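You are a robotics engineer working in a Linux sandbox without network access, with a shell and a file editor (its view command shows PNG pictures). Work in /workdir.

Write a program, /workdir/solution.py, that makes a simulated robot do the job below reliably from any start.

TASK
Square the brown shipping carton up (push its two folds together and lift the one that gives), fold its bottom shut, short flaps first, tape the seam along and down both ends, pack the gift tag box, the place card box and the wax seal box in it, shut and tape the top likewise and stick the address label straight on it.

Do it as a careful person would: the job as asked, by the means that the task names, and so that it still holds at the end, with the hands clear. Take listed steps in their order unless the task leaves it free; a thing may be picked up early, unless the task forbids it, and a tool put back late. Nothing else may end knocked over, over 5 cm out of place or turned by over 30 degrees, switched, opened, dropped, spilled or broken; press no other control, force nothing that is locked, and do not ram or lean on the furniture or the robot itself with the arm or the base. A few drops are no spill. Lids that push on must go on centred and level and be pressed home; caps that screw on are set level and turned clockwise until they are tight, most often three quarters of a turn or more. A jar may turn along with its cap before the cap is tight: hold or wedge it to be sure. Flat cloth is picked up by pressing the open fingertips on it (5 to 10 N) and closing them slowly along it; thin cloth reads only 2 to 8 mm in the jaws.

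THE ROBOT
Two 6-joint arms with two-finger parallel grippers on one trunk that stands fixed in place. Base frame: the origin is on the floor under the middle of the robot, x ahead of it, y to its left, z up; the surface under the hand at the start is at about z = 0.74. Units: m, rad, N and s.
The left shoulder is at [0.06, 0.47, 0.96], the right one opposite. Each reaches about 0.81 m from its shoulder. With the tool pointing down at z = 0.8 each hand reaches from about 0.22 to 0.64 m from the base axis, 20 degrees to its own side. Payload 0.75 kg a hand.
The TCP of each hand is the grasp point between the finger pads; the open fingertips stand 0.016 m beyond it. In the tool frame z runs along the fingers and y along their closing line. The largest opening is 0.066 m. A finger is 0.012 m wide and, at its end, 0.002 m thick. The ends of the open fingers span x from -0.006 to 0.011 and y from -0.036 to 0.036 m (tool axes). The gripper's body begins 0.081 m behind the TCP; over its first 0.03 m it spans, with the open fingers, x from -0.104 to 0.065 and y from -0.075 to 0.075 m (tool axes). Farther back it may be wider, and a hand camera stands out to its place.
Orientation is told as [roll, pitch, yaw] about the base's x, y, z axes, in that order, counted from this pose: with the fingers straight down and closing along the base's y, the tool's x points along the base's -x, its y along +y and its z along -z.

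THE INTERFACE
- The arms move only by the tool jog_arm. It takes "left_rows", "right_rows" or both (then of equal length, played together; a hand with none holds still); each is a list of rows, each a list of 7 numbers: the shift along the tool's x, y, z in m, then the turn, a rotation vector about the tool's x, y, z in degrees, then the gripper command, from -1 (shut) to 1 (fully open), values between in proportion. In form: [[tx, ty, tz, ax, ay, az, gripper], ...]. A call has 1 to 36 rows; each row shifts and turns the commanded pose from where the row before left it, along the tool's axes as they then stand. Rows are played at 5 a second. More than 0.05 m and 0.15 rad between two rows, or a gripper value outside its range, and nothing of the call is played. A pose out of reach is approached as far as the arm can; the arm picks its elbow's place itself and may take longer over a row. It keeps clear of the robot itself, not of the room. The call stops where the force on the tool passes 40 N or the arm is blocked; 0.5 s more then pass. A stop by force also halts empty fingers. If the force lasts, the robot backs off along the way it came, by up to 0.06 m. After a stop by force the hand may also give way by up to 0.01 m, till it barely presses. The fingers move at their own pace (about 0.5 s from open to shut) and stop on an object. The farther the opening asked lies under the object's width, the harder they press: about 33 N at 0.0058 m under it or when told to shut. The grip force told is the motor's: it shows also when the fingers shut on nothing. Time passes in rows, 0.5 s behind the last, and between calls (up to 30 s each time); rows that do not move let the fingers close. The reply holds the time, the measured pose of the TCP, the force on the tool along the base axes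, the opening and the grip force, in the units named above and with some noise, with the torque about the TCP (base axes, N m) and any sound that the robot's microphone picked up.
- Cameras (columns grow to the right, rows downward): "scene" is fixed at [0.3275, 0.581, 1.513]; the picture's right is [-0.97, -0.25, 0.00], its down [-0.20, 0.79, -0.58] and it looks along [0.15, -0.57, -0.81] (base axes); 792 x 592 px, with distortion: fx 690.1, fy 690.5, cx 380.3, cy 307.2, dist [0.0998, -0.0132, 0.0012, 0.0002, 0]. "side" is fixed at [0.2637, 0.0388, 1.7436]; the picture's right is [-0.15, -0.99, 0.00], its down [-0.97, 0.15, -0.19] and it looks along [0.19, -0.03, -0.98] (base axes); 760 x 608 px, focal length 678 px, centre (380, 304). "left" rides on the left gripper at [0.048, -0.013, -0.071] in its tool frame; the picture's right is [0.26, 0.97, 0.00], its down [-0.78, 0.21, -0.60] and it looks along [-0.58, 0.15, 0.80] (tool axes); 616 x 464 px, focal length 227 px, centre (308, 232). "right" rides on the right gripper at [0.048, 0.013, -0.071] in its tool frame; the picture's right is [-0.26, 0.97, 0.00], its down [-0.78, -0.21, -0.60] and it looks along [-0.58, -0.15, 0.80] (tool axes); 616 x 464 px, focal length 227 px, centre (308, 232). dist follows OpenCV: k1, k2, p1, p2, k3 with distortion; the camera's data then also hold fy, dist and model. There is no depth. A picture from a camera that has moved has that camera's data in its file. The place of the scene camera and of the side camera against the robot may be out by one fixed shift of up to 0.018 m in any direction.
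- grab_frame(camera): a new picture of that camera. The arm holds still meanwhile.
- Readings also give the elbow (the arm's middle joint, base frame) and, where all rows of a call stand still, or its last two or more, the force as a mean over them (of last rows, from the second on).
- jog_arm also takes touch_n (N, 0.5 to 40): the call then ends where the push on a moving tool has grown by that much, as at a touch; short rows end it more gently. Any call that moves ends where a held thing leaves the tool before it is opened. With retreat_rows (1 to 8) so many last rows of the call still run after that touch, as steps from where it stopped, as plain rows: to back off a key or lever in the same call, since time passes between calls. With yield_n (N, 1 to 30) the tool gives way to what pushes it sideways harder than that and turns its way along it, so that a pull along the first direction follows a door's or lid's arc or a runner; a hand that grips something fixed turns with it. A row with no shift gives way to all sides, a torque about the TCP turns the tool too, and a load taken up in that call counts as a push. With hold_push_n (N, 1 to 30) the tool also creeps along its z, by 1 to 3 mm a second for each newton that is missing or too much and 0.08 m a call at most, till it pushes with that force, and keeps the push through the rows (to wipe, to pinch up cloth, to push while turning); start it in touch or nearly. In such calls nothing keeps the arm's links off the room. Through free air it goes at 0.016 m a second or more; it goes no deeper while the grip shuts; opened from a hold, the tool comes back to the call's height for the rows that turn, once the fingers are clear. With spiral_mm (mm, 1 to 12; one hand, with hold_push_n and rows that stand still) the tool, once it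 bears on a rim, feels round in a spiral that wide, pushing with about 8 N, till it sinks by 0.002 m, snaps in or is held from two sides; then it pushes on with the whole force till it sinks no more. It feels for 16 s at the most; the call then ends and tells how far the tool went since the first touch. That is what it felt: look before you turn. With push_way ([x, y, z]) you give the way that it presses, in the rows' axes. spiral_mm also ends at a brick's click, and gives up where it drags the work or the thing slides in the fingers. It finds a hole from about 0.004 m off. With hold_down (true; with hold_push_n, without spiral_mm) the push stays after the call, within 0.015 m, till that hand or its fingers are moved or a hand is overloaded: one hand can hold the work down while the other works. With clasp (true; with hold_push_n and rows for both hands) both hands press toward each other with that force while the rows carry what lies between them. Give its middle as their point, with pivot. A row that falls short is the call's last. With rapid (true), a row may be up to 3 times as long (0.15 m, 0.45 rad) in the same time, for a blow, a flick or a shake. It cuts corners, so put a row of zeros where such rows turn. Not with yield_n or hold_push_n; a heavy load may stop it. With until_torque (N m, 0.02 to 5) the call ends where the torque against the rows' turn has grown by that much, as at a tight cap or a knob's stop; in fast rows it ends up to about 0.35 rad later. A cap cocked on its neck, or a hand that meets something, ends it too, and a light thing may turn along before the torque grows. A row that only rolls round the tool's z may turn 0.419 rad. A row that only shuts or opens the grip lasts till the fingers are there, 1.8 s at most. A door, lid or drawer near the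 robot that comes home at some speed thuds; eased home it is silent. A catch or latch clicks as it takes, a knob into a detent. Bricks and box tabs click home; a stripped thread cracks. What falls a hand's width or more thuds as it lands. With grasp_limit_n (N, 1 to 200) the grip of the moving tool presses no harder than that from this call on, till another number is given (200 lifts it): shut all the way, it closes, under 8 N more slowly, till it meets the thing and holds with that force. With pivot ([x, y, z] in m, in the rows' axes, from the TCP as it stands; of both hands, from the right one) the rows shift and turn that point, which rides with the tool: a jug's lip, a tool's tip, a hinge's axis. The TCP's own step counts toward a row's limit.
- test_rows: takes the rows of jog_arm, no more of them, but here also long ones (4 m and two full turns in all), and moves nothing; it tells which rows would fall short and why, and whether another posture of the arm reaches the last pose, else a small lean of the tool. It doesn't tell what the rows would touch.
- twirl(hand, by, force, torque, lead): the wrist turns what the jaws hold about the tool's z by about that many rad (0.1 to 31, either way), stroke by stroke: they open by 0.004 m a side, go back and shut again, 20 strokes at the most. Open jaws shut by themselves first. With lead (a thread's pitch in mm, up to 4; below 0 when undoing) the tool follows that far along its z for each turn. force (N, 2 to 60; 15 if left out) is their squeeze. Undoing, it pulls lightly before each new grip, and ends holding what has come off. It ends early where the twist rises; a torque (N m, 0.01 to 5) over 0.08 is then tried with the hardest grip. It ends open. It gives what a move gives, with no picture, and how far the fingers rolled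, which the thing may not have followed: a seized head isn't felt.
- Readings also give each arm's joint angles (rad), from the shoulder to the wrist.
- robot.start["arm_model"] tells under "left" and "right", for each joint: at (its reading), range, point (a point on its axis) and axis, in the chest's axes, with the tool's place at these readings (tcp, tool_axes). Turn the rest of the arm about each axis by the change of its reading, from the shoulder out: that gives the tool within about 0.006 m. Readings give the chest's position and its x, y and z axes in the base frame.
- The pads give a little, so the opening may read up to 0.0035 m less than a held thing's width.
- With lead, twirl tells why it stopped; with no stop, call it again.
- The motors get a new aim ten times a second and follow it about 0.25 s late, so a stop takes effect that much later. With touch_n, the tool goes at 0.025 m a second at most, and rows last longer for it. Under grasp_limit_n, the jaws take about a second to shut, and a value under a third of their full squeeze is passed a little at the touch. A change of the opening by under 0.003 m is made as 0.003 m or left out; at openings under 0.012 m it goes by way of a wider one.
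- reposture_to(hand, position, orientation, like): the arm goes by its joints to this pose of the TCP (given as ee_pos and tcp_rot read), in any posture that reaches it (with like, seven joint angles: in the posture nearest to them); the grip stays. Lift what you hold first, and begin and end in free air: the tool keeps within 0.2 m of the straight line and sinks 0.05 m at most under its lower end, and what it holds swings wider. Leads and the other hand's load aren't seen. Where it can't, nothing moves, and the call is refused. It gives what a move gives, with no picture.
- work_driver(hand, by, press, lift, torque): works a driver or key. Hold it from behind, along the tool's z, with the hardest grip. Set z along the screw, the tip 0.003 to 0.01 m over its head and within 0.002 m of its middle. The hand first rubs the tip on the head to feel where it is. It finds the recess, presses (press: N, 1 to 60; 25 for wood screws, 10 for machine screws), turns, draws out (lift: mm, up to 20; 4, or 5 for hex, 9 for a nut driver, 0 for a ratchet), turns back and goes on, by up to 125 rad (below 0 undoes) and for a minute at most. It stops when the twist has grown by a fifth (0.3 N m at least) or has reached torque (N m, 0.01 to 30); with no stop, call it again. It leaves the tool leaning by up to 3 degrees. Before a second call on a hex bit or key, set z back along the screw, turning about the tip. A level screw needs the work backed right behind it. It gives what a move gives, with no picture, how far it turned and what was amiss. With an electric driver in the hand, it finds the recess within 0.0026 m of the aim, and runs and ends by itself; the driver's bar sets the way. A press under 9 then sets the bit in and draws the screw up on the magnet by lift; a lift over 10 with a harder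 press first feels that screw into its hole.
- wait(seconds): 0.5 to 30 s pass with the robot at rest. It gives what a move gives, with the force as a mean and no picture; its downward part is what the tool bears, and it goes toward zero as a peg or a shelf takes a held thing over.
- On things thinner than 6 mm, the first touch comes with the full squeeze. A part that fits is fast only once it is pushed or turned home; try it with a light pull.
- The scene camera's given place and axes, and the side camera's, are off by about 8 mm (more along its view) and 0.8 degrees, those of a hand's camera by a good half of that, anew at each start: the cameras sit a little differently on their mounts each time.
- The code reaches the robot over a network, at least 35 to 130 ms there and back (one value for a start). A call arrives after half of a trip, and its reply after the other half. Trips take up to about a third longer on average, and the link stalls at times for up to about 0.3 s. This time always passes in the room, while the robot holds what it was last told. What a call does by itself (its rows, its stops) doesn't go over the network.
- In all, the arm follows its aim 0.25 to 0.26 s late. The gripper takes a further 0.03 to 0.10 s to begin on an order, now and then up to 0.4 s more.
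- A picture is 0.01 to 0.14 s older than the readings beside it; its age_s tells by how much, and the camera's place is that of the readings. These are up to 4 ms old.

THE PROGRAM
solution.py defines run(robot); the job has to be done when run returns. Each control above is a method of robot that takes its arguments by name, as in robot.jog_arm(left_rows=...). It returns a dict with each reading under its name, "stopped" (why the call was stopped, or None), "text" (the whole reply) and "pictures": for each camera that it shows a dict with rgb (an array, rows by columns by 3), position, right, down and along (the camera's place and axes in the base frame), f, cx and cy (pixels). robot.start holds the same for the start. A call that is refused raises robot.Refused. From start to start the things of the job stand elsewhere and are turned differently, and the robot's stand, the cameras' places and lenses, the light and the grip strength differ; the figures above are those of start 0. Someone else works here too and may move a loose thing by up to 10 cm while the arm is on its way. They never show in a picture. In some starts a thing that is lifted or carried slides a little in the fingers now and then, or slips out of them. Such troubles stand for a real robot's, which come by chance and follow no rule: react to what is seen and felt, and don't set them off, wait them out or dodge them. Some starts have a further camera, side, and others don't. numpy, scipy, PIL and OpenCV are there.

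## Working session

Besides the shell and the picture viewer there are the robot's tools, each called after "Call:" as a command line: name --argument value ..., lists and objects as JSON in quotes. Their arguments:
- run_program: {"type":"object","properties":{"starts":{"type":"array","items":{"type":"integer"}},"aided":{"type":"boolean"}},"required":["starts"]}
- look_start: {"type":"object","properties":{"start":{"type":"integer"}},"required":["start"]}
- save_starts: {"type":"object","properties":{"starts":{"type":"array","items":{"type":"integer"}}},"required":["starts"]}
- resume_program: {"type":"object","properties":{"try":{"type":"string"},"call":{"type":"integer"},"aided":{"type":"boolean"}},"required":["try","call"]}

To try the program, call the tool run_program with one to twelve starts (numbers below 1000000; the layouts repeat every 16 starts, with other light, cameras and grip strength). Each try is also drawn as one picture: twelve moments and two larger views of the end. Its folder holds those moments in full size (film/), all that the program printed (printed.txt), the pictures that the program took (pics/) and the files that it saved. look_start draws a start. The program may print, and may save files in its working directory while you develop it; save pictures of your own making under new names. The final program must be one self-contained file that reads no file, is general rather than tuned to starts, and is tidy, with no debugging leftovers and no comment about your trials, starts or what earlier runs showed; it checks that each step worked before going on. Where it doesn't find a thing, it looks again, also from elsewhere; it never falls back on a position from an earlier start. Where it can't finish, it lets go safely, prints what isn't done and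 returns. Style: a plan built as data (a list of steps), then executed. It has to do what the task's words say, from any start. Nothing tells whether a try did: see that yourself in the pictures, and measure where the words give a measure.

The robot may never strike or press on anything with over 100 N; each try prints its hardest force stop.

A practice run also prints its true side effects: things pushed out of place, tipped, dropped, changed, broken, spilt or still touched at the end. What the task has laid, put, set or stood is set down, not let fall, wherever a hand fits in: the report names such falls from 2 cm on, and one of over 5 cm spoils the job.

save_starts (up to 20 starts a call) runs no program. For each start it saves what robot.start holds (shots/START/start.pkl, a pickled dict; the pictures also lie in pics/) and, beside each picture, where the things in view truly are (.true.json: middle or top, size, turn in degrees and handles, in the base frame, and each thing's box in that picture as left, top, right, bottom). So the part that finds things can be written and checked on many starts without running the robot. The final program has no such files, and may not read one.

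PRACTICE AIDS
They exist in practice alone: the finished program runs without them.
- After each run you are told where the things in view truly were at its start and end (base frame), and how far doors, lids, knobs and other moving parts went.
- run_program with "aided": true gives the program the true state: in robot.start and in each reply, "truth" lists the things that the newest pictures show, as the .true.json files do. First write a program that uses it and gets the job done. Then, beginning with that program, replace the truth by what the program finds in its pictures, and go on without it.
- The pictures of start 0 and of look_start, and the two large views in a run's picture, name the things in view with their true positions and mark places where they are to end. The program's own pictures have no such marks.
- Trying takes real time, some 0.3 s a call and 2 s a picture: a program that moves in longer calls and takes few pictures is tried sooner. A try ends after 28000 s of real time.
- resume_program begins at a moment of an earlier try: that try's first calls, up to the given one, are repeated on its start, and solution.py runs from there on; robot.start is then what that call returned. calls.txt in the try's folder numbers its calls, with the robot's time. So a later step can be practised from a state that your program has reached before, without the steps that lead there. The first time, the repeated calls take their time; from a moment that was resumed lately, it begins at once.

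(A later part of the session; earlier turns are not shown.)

```bash
cd /workdir && W=220 ./last 60
```

```text
## runs/006_start8
## runs/007_start13
## runs/007_start15
## runs/007_start8
it found no way there; nothing moved
## runs/008_start8
left 5 off [-0.3674 -0.456  -0.0016  2.7363  2.7178  2.185 ] base [ 3.0531  6.1399 -1.2445] cam [-0.8039  1.0141  1.5346] [ 0.1737  0.3954 -0.0704]
right 5 off [ 0.7845  0.0084  0.4534 -4.0866  0.3053 -0.8397] base [-8.0418  7.8044  0.3979] cam [-2.5996  0.4055  0.1618] [ 0.053  -0.0552 -0.0424]
mat [ 0.456 -0.068  0.74 ]
flat [ 0.4132 -0.0404 -1.4332] -82.1150569165824 [0.0002 0.0002 0.0011] 0.8255528255528255 {'name': 'brown shipping carton', 'centre': [0.422, -0.043, 0.742], 'size': [0.21, 0.091, 0.004], 'yaw': -82.0, 'tilt': 0, 'foot_
== checkpoint cal call 28 t=30.9
[29 t=33.9] go l tip[0.419 0.149 0.858] e[-1.1 -1.3 -2.2] r[ 0.1  0.5 -0.1] F[-0.9  0.7  2.6] gap0.0661
[30 t=34.6] settled l tip[0.421 0.149 0.861] e[ 1.2 -1.1  0.7] r[ 0.  -0.4  0. ] F[ 6.9 -5.1 -3.9] gap0.0661
[31 t=36.0] go l tip[0.501 0.05  0.824] e[ 0.9 -0.1  3.6] r[-0.3 -0.3  0.4] F[-7.9  6.8  2.5] gap0.0661
[32 t=36.8] settled l tip[0.501 0.049 0.821] e[ 0.9 -1.2  1. ] r[-0.3 -0.3 -0.2] F[-7.9  6.9  1.5] gap0.0661
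[33 t=38.2] go l tip[0.45  0.201 0.819] e[ 0.3  1.3 -1. ] r[-0.1 -0.1  0. ] F[ 8.4 -5.  -4.4] gap0.0661
[34 t=39.0] settled l tip[0.45  0.201 0.82 ] e[-0.3  1.3  0.1] r[ 0.2  0.  -0.6] F[ 1.4 -0.3 -6.5] gap0.0661
[35 t=40.6] go l tip[0.35  0.098 0.9  ] e[ 0.2 -2.4  0.3] r[ 0.   0.1 -0.1] F[ 6.6 -8.4 -1.4] gap0.0661
[36 t=41.3] settled l tip[0.349 0.1   0.901] e[-1.1 -0.2  0.9] r[ 0.  -0.1 -0.1] F[ 6.4 -8.1 -2. ] gap0.0661
[38 t=46.7] go r tip[ 0.417 -0.15   0.859] e[-3.2 -0.2 -1.1] r[-0.4  0.5  0.1] F[-5.7 -4.5  1.5] gap0.0661
[39 t=47.6] settled r tip[ 0.42  -0.15   0.857] e[-0.2 -0.4 -2.6] r[-0.2  0.2 -0.3] F[-5.9 -3.3  0.3] gap0.0661
[40 t=49.0] go r tip[ 0.504 -0.047  0.823] e[4.1 2.7 3.2] r[ 0.6 -0.5 -0.1] F[-7.7 -6.2  2.4] gap0.0661
[41 t=49.8] settled r tip[ 0.501 -0.051  0.816] e[ 1.5 -1.1 -3.7] r[ 0.  -0.3 -0.4] F[10.8  7.7 -5. ] gap0.0661
[42 t=51.1] go r tip[ 0.451 -0.202  0.817] e[ 1.2 -2.5 -2.6] r[ 0.1 -0.3  0. ] F[ 9.   4.9 -4.8] gap0.0661
[43 t=51.9] settled r tip[ 0.45  -0.201  0.821] e[ 0.3 -0.8  1.1] r[-0.3 -0.   0. ] F[ 0.6  0.5 -4.9] gap0.0661
[44 t=53.4] go r tip[ 0.346 -0.1    0.899] e[-4.   0.2 -1.1] r[-0.3  0.1  0.1] F[ 5.8  8.  -1.9] gap0.0661
[45 t=54.2] settled r tip[ 0.351 -0.099  0.901] e[1.2 1.3 0.9] r[0.3 0.1 0. ] F[-4.9 -6.1  0.1] gap0.0661
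## runs/009_start8
0.0 0.24 [array([ 1.0237,  1.1363,  0.9529, -2.2434,  1.2785, -1.17  ]), array([ 0.9888,  1.0256,  1.1715, -2.4006,  1.1886, -1.2688])]
## runs/010_start8
0.0 0.24 [array([ 0.9112,  0.8544,  0.7439, -0.5512,  0.9466,  0.9365])]
-0.14 0.24 [array([ 0.7082,  0.4966,  1.3537, -0.5302,  0.8242,  0.7905]), array([ 0.6562,  0.4292,  1.4849, -0.4142,  0.5889,  0.9182]), array([ 0.759 ,  0.578 ,  1.2283, -0.6496,  1.0321,  0.645 ])]
[37 t=48.9] above l tip[0.395 0.08  0.758] e[-1.7 -0.1 -2.5] r[-0.1  0.  -0. ] F[ 2.3 -2.5  1.5] gap0.059
[37 t=48.9] above r tip[ 0.452 -0.313  0.759] e[ 0.9 -0.4 -0.6] r[-0.1 -0.3  0.4] F[-8.  -0.6  2.8] gap0.0
[38 t=50.0] down l tip[0.398 0.081 0.741] e[1.1 0.4 9.4] r[-0.4 -0.3  0.4] F[-11.2  11.4  21.9] gap0.058
[38 t=50.0] down r tip[ 0.455 -0.313  0.739] e[ 3.6 -0.1  1.3] r[ 0.2 -0.1  0.2] F[-13.   -3.4  13. ] gap0.0
     [0.383, -0.049, 0.818] -82.0 backB=0 backT=0 backW=178 frontB=0 frontT=0 leftB=0 leftT=0 leftW=2 rightW=2
[42 t=51.9] squeeze l tip[0.398 0.081 0.741] e[1.5 0.3 9.4] r[-0.6 -0.2  0.7] F[-10.2  10.9  21.6] gap0.0574
[42 t=51.9] squeeze r tip[ 0.459 -0.305  0.74 ] e[ 12.8 -27.3   1.6] r[-0.1 -0.1 -3.1] F[-10.9 -15.7  19.1] gap0.0
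     [0.383, -0.049, 0.818] -82.0 backB=0 backT=0 backW=178 frontB=0 frontT=0 leftB=0 leftT=0 leftW=2 rightW=2
     [0.383, -0.049, 0.818] -82.0 backB=0 backT=0 backW=178 frontB=0 frontT=0 leftB=0 leftT=0 leftW=2 rightW=2
[44 t=53.2] arc8 l tip[0.404 0.082 0.742] e[7.4 1.2 9.9] r[-1.  -0.7  0.9] F[-3.6  7.7 17.8] gap0.059
[44 t=53.2] arc8 r tip[ 0.45  -0.281  0.755] e[  5.2 -10.2  -3.5] r[-0.2 -0.  -0.6] F[ 9.1 -1.2 -7.1] gap0.0
     [0.373, -0.035, 0.823] -81.0 backB=0 backT=0 backW=178 frontB=0 frontT=0 leftB=0 leftT=0 leftW=2 rightW=2
     [0.372, -0.035, 0.823] -81.0 backB=0 backT=0 backW=178 frontB=0 frontT=0 leftB=0 leftT=0 leftW=2 rightT=-0 rightW=2
[46 t=54.3] arc16 l tip[0.405 0.082 0.742] e[8.4 2.  9.7] r[-1.  -0.7  0.9] F[-3.2  6.7 16.7] gap0.059
[46 t=54.3] arc16 r tip[ 0.45  -0.279  0.773] e[  5.2 -12.   -3.8] r[-0.5  0.1 -0.7] F[ 8.5 -2.4 -5.5] gap0.0
     [0.37, -0.031, 0.828] -81.0 backB=0 backT=0 backW=178 frontT=0 leftB=0 leftT=0 leftW=2 rightT=-0 rightW=2
     [0.37, -0.031, 0.828] -81.0 backB=0 backT=0 backW=178 frontT=0 leftB=0 leftT=0 leftW=2 rightT=-0 rightW=2
[48 t=55.8] arc30 l tip[0.406 0.083 0.742] e[9.2 2.3 9.7] r[-1.  -0.7  0.8] F[-3.5  7.2 17.4] gap0.0592
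[48 t=55.8] arc30 r tip[ 0.452 -0.273  0.804] e[  8.9 -19.2  -3.2] r[-0.4 -0.3 -1.7] F[ 6.6 -6.4 -4.3] gap0.0
     [0.369, -0.023, 0.836] -80.0 backB=0 backT=0 backW=178 frontT=0 leftB=0 leftT=0 leftW=2 rightT=-0 rightW=2
     [0.369, -0.023, 0.836] -80.0 backB=0 backT=0 backW=178 frontT=0 leftB=0 leftT=0 leftW=2 rightT=-0 rightW=2
[50 t=57.3] arc45 l tip[0.406 0.083 0.742] e[9.3 2.5 9.6] r[-1.  -0.7  1. ] F[-4.9  7.6 18.1] gap0.0592
[50 t=57.3] arc45 r tip[ 0.46  -0.264  0.836] e[ 19.7 -30.8   1. ] r[-0.9 -1.3 -3. ] F[  1.9 -12.1  -1.8] gap0.0
     [0.37, -0.015, 0.844] -79.0 backB=0 backT=0 backW=178 frontT=0 leftB=0 leftT=0 leftW=2 rightT=-0 rightW=2
     [0.37, -0.015, 0.844] -79.0 backB=0 backT=0 backW=178 frontT=0 leftB=0 leftT=0 leftW=2 rightB=-0 rightT=-0 rightW=2
== checkpoint a45 call 51 t=57.3
[52 t=59.0] off l tip[0.405 0.081 0.742] e[8.6 0.7 9.9] r[-1.2 -0.7  1.1] F[-3.5  5.2 15.4] gap0.059
[52 t=59.0] off r tip[ 0.457 -0.333  0.835] e[ 3.  -0.4 -0.8] r[-0.2 -0.2  0.1] F[-7.2  0.8  1.1] gap0.0
     [0.372, -0.04, 0.818] -81.0 backW=178 frontB=0 frontT=0 leftB=0 leftT=0 leftW=2 rightW=2
     [0.372, -0.04, 0.818] -81.0 backW=178 frontB=0 frontT=0 leftB=0 leftT=0 leftW=2 rightW=2
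## runs/011_start8
[31 t=36.2] above l tip[0.396 0.074 0.758] e[-1.6 -0.1 -2.4] r[-0.1  0.2 -0.2] F[ 8.  -9.5 -4.3] gap0.0529
[31 t=36.2] above r tip[ 0.45  -0.306  0.759] e[ 0.3 -0.  -1.1] r[ 0.2 -0.  -0.2] F[2.1 1.  3.1] gap0.0
[32 t=37.4] down l tip[0.396 0.075 0.741] e[-1.   0.7  5.4] r[0.1 0.2 0.4] F[-7.5  8.5 13.6] gap0.0524
[32 t=37.4] down r tip[ 0.45  -0.307  0.743] e[ 0.  -0.9  0.5] r[ 0.1 -0.2 -0.3] F[0.7 0.5 3.5] gap0.0
     [0.383, -0.049, 0.818] -82.0 backB=0 backT=0 backW=178 frontB=0 frontT=0 leftB=0 leftT=0 leftW=2
[34 t=38.5] squeeze5 l tip[0.4   0.072 0.741] e[ 3.  -2.8  5.4] r[-0.9 -0.3  1.3] F[-8.7 11.3 12. ] gap0.0522
[34 t=38.5] squeeze5 r tip[ 0.452 -0.293  0.745] e[ 3.8 -0.6  2.3] r[ 0.5 -0.3 -1.4] F[-6.3 -4.6  2.8] gap0.0
     [0.382, -0.046, 0.819] -82.0 backB=0 backT=0 backW=178 frontB=0 frontT=0 leftB=0 leftT=0 leftW=2
2.0
[35 t=39.2] squeeze10 l tip[0.408 0.069 0.742] e[10.4 -5.3  5.8] r[-2.5 -1.4  1.2] F[-7.1 13.   6.7] gap0.0529
[35 t=39.2] squeeze10 r tip[ 0.454 -0.296  0.746] e[ 6.1 -3.7  2.7] r[ 0.9 -0.4 -2.1] F[-4.2 -7.2  3.3] gap0.0
     [0.382, -0.05, 0.819] -81.0 backB=0 backT=0 backW=178 frontB=0 frontT=0 leftB=0 leftT=0 leftW=2
2.0
[36 t=40.0] squeeze15 l tip[0.412 0.067 0.742] e[15.1 -7.7  6.5] r[-3.5 -2.2  0.9] F[-9.3 17.5  4.1] gap0.0529
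[36 t=40.0] squeeze15 r tip[ 0.456 -0.298  0.746] e[ 7.6 -5.8  3.1] r[ 1.6 -0.2 -3.1] F[ -5.6 -11.4   2.9] gap0.0
     [0.384, -0.052, 0.819] -81.0 backB=0 backT=0 backW=178 frontB=0 frontT=0 leftB=0 leftT=0 leftW=2
2.0
[37 t=40.8] squeeze20 l tip[0.418 0.064 0.744] e[ 20.3 -10.9   7.8] r[-4.6 -2.9  0.7] F[-11.1  22.5   3.9] gap0.0531
[37 t=40.8] squeeze20 r tip[ 0.457 -0.301  0.747] e[ 9.3 -9.   3.7] r[ 1.9  0.1 -4. ] F[ -2.1 -13.8   3.3] gap0.0
     [0.387, -0.055, 0.819] -81.0 backB=0 backT=0 backW=178 frontB=0 frontT=0 leftB=0 leftT=0 leftW=2
2.0
[38 t=41.7] squeeze25 l tip[0.424 0.062 0.746] e[ 27.1 -12.5  10.1] r[-5.5 -3.8  1.1] F[-10.2  24.4   2.4] gap0.0529
[38 t=41.7] squeeze25 r tip[ 0.459 -0.303  0.748] e[ 11.1 -10.9   4.9] r[ 2.6  0.4 -4.8] F[ -3.2 -16.6   2.9] gap0.0
     [0.392, -0.057, 0.82] -82.0 backB=0 backT=0 backW=176 frontB=0 frontT=0 leftB=0 leftT=0 leftW=3
3.4
[39 t=42.6] squeeze30 l tip[0.433 0.062 0.748] e[ 35.9 -12.9  12.4] r[-6.6 -4.8  1.8] F[-7.2 22.5  1.5] gap0.0529
[39 t=42.6] squeeze30 r tip[ 0.461 -0.305  0.748] e[ 12.5 -13.1   5.4] r[ 2.9  0.5 -5.6] F[ -3.9 -20.9   2.7] gap0.0
     [0.399, -0.058, 0.821] -83.0 backB=0 backT=0 backW=176 frontB=0 frontT=0 leftB=0 leftT=0 leftW=4
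4.3
== checkpoint sq call 42 t=42.6
## runs/012_start8
[31 t=36.2] above l tip[0.396 0.074 0.758] e[-1.6 -0.1 -2.4] r[-0.1  0.2 -0.2] F[ 8.  -9.5 -4.3] gap0.0529
[31 t=36.2] above r tip[ 0.45  -0.306  0.759] e[ 0.3 -0.  -1.1] r[ 0.2 -0.  -0.2] F[2.1 1.  3.1] gap0.0
[32 t=37.4] down l tip[0.396 0.075 0.741] e[-1.2  0.7  3.4] r[0.1 0.2 0.2] F[-5.9  6.8 11.2] gap0.0526
[32 t=37.4] down r tip[ 0.45  -0.307  0.743] e[ 0.1 -0.9  0.7] r[ 0.1 -0.2 -0.3] F[0.7 0.6 3.4] gap0.0
     [0.383, -0.049, 0.818] -82.0 backB=0 backT=0 backW=178 frontB=0 frontT=0 leftB=0 leftT=0 leftW=2
[34 t=38.5] squeeze4 l tip[0.398 0.069 0.742] e[ 0.6 -2.   3.5] r[-0.4  0.1  0.4] F[-8.3 12.2  4.5] gap0.0529
[34 t=38.5] squeeze4 r tip[ 0.45  -0.295  0.743] e[1.1 2.1 1.1] r[ 0.3 -0.3 -0. ] F[-5.8 -5.1  3.3] gap0.0
    2.0 [0.383, -0.047, 0.819] -82.0 backB=0 backT=0 backW=178 frontB=0 frontT=0 leftB=0 leftT=0 leftW=2
[35 t=39.3] squeeze8 l tip[0.398 0.069 0.741] e[ 0.6 -2.1  3.4] r[-0.3  0.2  0.3] F[-4.1 11.7  4.2] gap0.0529
[35 t=39.3] squeeze8 r tip[ 0.451 -0.294  0.743] e[2.3 2.5 1. ] r[ 0.3 -0.3 -0.1] F[ -6.5 -10.2   3.1] gap0.0
    2.0 [0.384, -0.047, 0.818] -82.0 backB=0 backT=0 backW=178 frontB=0 frontT=0 leftB=0 leftT=0 leftW=2
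[36 t=40.0] squeeze8 l tip[0.398 0.069 0.741] e[ 0.6 -2.2  3.4] r[-0.3  0.2  0.2] F[-4.  10.5  2.9] gap0.0529
[36 t=40.0] squeeze8 r tip[ 0.45  -0.294  0.75 ] e[0.9 2.  0.4] r[0.3 0.1 0.3] F[ 2.2 -5.5 -7. ] gap0.0
    2.0 [0.383, -0.046, 0.821] -82.0 backB=0 backT=0 backW=178 frontB=0 frontT=0 leftB=0 leftT=0 leftW=2
[37 t=40.8] squeeze11 l tip[0.397 0.069 0.741] e[-0.3 -2.6  3.3] r[-0.3  0.2  0.2] F[-7.  17.2  4.4] gap0.0529
[37 t=40.8] squeeze11 r tip[ 0.45  -0.295  0.751] e[0.9 1.8 1.2] r[ 0.3 -0.1  0.2] F[ 6.1 -8.3 -5.7] gap0.0
    2.0 [0.383, -0.046, 0.821] -82.0 backB=0 backT=0 backW=178 frontB=0 frontT=0 leftB=0 leftT=0 leftW=2
[38 t=41.6] squeeze14 l tip[0.397 0.069 0.741] e[-0.5 -2.9  3.3] r[-0.2  0.2  0.2] F[-2.4 13.   3.8] gap0.0529
[38 t=41.6] squeeze14 r tip[ 0.45  -0.294  0.752] e[1.3 2.2 1.9] r[ 0.1 -0.1  0.2] F[  2.3 -11.9  -6.7] gap0.0
    2.0 [0.383, -0.046, 0.821] -82.0 backB=0 backT=0 backW=178 frontB=0 frontT=0 leftB=0 leftT=0 leftW=2
[39 t=42.7] squeeze17 l tip[0.397 0.069 0.741] e[-0.6 -3.   3.2] r[-0.2  0.2  0.2] F[ 0.6 10.9  5.1] gap0.0529
[39 t=42.7] squeeze17 r tip[ 0.45  -0.294  0.753] e[1.3 2.2 2.9] r[ 0.1 -0.1  0.7] F[  5.7 -14.5  -3.4] gap0.0
    2.0 [0.383, -0.046, 0.821] -82.0 backB=0 backT=0 backW=178 frontB=0 frontT=0 leftB=0 leftT=0 leftW=2
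[40 t=43.5] squeeze20 l tip[0.397 0.069 0.741] e[-0.7 -2.9  3.2] r[-0.1  0.2  0.2] F[-4.9 20.6  2.8] gap0.0529
[40 t=43.5] squeeze20 r tip[ 0.45  -0.294  0.753] e[1.7 2.6 3. ] r[ 0.2 -0.2  0.6] F[  4.3 -16.1  -2.3] gap0.0
    2.0 [0.383, -0.046, 0.821] -82.0 backB=0 backT=0 backW=178 frontB=0 frontT=0 leftB=0 leftT=0 leftW=2
[41 t=44.3] squeeze23 l tip[0.396 0.069 0.742] e[-1.4 -2.6  3.5] r[0.1 0.5 0.3] F[-5.  22.3  2. ] gap0.0529
[41 t=44.3] squeeze23 r tip[ 0.451 -0.293  0.754] e[1.9 3.2 3.4] r[ 0.2 -0.2  0.6] F[  2.4 -20.   -3.6] gap0.0
    2.0 [0.383, -0.045, 0.822] -81.0 backB=0 backT=0 backW=178 frontB=0 frontT=0 leftB=0 leftT=0 leftW=2
[42] STOP stopped in row 1 (right hand): the arm was blocked (hand on something outside); the commanded pose is now the 
[42]   >> ['stops so far: 1']
[42 t=45.3] squeeze26 l tip[0.396 0.07  0.742] e[0. 0. 0.] r[0. 0. 0.] F[ 0.5 -0.8 -0.3] gap0.0529
[42 t=45.3] squeeze26 r tip[ 0.451 -0.294  0.753] e[0. 0. 0.] r[0. 0. 0.] F[ 0.7  0.2 -1.1] gap0.0
    2.0 [0.384, -0.047, 0.818] -82.0 backB=0 backT=0 backW=178 frontB=0 frontT=0 leftB=0 leftT=0 leftW=2
[47]   >> ['stops so far: 1']
[47 t=46.8] lift8 l tip[0.362 0.033 0.744] e[-35.7 -38.2   6.2] r[-1.9 -0.2 -4.4] F[-0.4  0.  -3.8] gap0.0529
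[47 t=46.8] lift8 r tip[ 0.428 -0.238  0.768] e[-20.2  57.7   9.9] r[ 2.4 -0.5  5.2] F[ 7.9  3.3 -5.8] gap0.0
    2.0 [0.388, -0.081, 0.818] -83.0 backB=0 backT=0 backW=178 frontB=0 frontT=0 leftB=0 leftT=0 leftW=2 rightB=-0 rightW=2
[48]   >> ['stops so far: 1']
[48 t=47.8] lift12 l tip[0.371 0.039 0.745] e[-26.5 -32.7   6.5] r[-1.9 -0.6 -3.4] F[ 1.  -0.4 -4.1] gap0.0529
[48 t=47.8] lift12 r tip[ 0.432 -0.247  0.778] e[-16.3  46.5   9.4] r[ 2.  -0.3  4. ] F[ 5.7  2.5 -6.8] gap0.0
    2.0 [0.388, -0.081, 0.818] -83.0 backB=0 backT=0 backW=178 frontB=0 frontT=0 leftB=0 leftT=0 leftW=2 rightB=-0 rightW=2
[49]   >> ['stops so far: 1']
[49 t=48.9] lift20 l tip[0.381 0.046 0.745] e[-16.3 -25.3   6.6] r[-1.7 -0.8 -2.3] F[ 3.6 -4.6 -2.9] gap0.0529
[49 t=48.9] lift20 r tip[ 0.437 -0.254  0.798] e[-10.2  33.9  10.2] r[ 1.5 -0.8  3.1] F[ 1.4 -0.1 -6.8] gap0.0
    2.0 [0.388, -0.081, 0.818] -83.0 backB=0 backT=0 backW=178 frontB=0 frontT=0 leftB=0 leftT=0 leftW=2 rightB=-0 rightW=2
[50]   >> ['stops so far: 1']
[50 t=50.3] lift30 l tip[0.393 0.058 0.744] e[ -4.5 -13.4   5.8] r[-1.2 -0.8 -1.1] F[ 3.2 -3.7 -2.6] gap0.0529
[50 t=50.3] lift30 r tip[ 0.445 -0.261  0.821] e[-0.7 15.9  9.3] r[ 1.1 -1.1  0.9] F[ 1.1  0.2 -5. ] gap0.0
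    2.0 [0.388, -0.081, 0.818] -83.0 backB=0 backT=0 backW=178 frontB=0 frontT=0 leftB=0 leftT=0 leftW=2 rightB=-0 rightW=2
[51]   >> ['stops so far: 1']
[51 t=51.6] lift40 l tip[0.393 0.059 0.743] e[ -5.1 -12.2   5. ] r[-1.1 -0.7 -1.1] F[ 5.1 -6.7 -2. ] gap0.0529
[51 t=51.6] lift40 r tip[ 0.444 -0.249  0.844] e[-0.1 13.6 10.7] r[ 1.2 -1.6  0.9] F[ 2.8  0.7 -6.5] gap0.0
    2.0 [0.388, -0.081, 0.818] -83.0 backB=0 backT=0 backW=178 frontB=0 leftB=0 leftT=0 leftW=2 rightB=-0 rightW=2
== checkpoint sq call 53 t=51.6
[54]   >> ['stops so far: 1']
[54 t=53.3] off l tip[0.402 0.07  0.742] e[ 4.4 -1.9  4.4] r[-0.7 -0.7 -0.1] F[ 3.3 -2.9 -1.1] gap0.0529
[54 t=53.3] off r tip[ 0.456 -0.323  0.842] e[ 4.1 -1.1  8.7] r[ 0.4 -1.1 -0.1] F[ 9.   1.  -3.9] gap0.0
    2.0 [0.388, -0.081, 0.818] -83.0 backB=0 backT=0 backW=178 frontB=0 frontT=0 leftB=0 leftT=0 leftW=2 rightB=-0 rightW=2
[55]   >> ['stops so far: 1']
    2.0 [0.388, -0.081, 0.818] -83.0 backT=0 backW=178 frontB=0 frontT=0 leftB=0 leftT=0 leftW=2 rightB=-0 rightW=2
## runs/013_start8
[31 t=36.4] above l tip[0.397 0.075 0.758] e[-0.1 -0.5 -0.7] r[ 0.  -0.2 -0.3] F[-6.9  6.6  2.7] gap0.05
[31 t=36.4] above r tip[ 0.449 -0.305  0.757] e[-0.6 -0.7 -1.7] r[-0.1  0.   0.3] F[-1.8  0.4  2.6] gap0.0
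[32 t=37.4] down l tip[0.4   0.073 0.742] e[ 2.4 -1.9  3.7] r[ 0.  -0.3  0.4] F[-7.9  8.5  8. ] gap0.0497
[32 t=37.4] down r tip[ 0.449 -0.305  0.741] e[-0.6 -0.4  3.2] r[ 0.1 -0.1  0.1] F[-8.7 -2.4 11.2] gap0.0
< truncated lines 161-1375 >
...  0.8  ] e[-2.8  7.1  0.3] r[ 0.5 -0.1  0. ] F[-4.7 -7.1  2.6] gap0.066
[407]   >> ['heard: rip']
[407] cut roller [-74  -2 -14] miss [42. -2. 36.] err [-5. 10. -1.] skew -4.0 83 F [-1.5  6.8  7.5] q [ 59  -4 135 -98  36  -2] C [0.475, 0.032] -78.0
[408]   >> ['heard: rip']
[409]   >> ['heard: rip, snap']
{'name': 'red tape gun', 'centre': [0.581, 0.326, 0.769], 'size': [0.307, 0.125, 0.058], 'yaw': -94.0, 'tilt': 0, 'foot_top_z': [0.74, 0.798], 'handles': [[0.57, 0.42, 0.769]], 'call': 417}
     [0.407, 0.009, 0.748] -75.0 backT=90 backW=92 frontT=90 leftT=90 leftW=88 rightT=90 rightW=88
== checkpoint taped call 422 t=634.8
## runs/063_start15
worst 0.8372884794852744
[404]   >> ['heard: rip']
[404] edge lean 34 + -0.1 roller [-129    3  -10] [-128    5   -9] skew 2 F [-3. -1. -0.] gap 0.0217 C [0.48, 0.031] -75.0
[405]   >> ['heard: rip']
[405] corner lean 35 + 1.6 roller [-119    1  -14] [-122    4  -17] skew 2 F [-11.  -3.  -1.] gap 0.0217 C [0.479, 0.025] -78.0
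[406] down lean 36 + 2.4 roller [-119   -1  -45] [-124    1  -51] skew 4 F [-12.  -0.   0.] gap 0.022 C [0.479, 0.025] -78.0
[406 t=608.5] stop r tip[ 0.443 -0.101  0.799] e[ 1.9  0.8 -0.4] r[ 0.1 -0.3 -0.6] F[-0.5 -6.   1.7] gap0.066
[407]   >> ['heard: snap, rip']
[407] cut lean 45 + 2.3 roller [-117   -2  -43] [-122    1  -48] skew 2 F [ -1.  -1. -14.] gap 0.022 C [0.479, 0.025] -78.0
[408]   >> ['heard: snap']
[408] cut lean 54 + 3.6 roller [-119    2  -43] [-127    6  -48] skew 1 F [-13.  -4.  -2.] gap 0.022 C [0.48, 0.025] -79.0
{'name': 'red tape gun', 'centre': [0.581, 0.326, 0.769], 'size': [0.307, 0.125, 0.058], 'yaw': -93.0, 'tilt': 0, 'foot_top_z': [0.74, 0.798], 'handles': [[0.569, 0.42, 0.769]], 'call': 417}
     [0.407, 0.009, 0.748] -75.0 backT=90 backW=92 frontT=90 leftT=90 leftW=88 rightT=90 rightW=88
== checkpoint taped call 422 t=635.8
```

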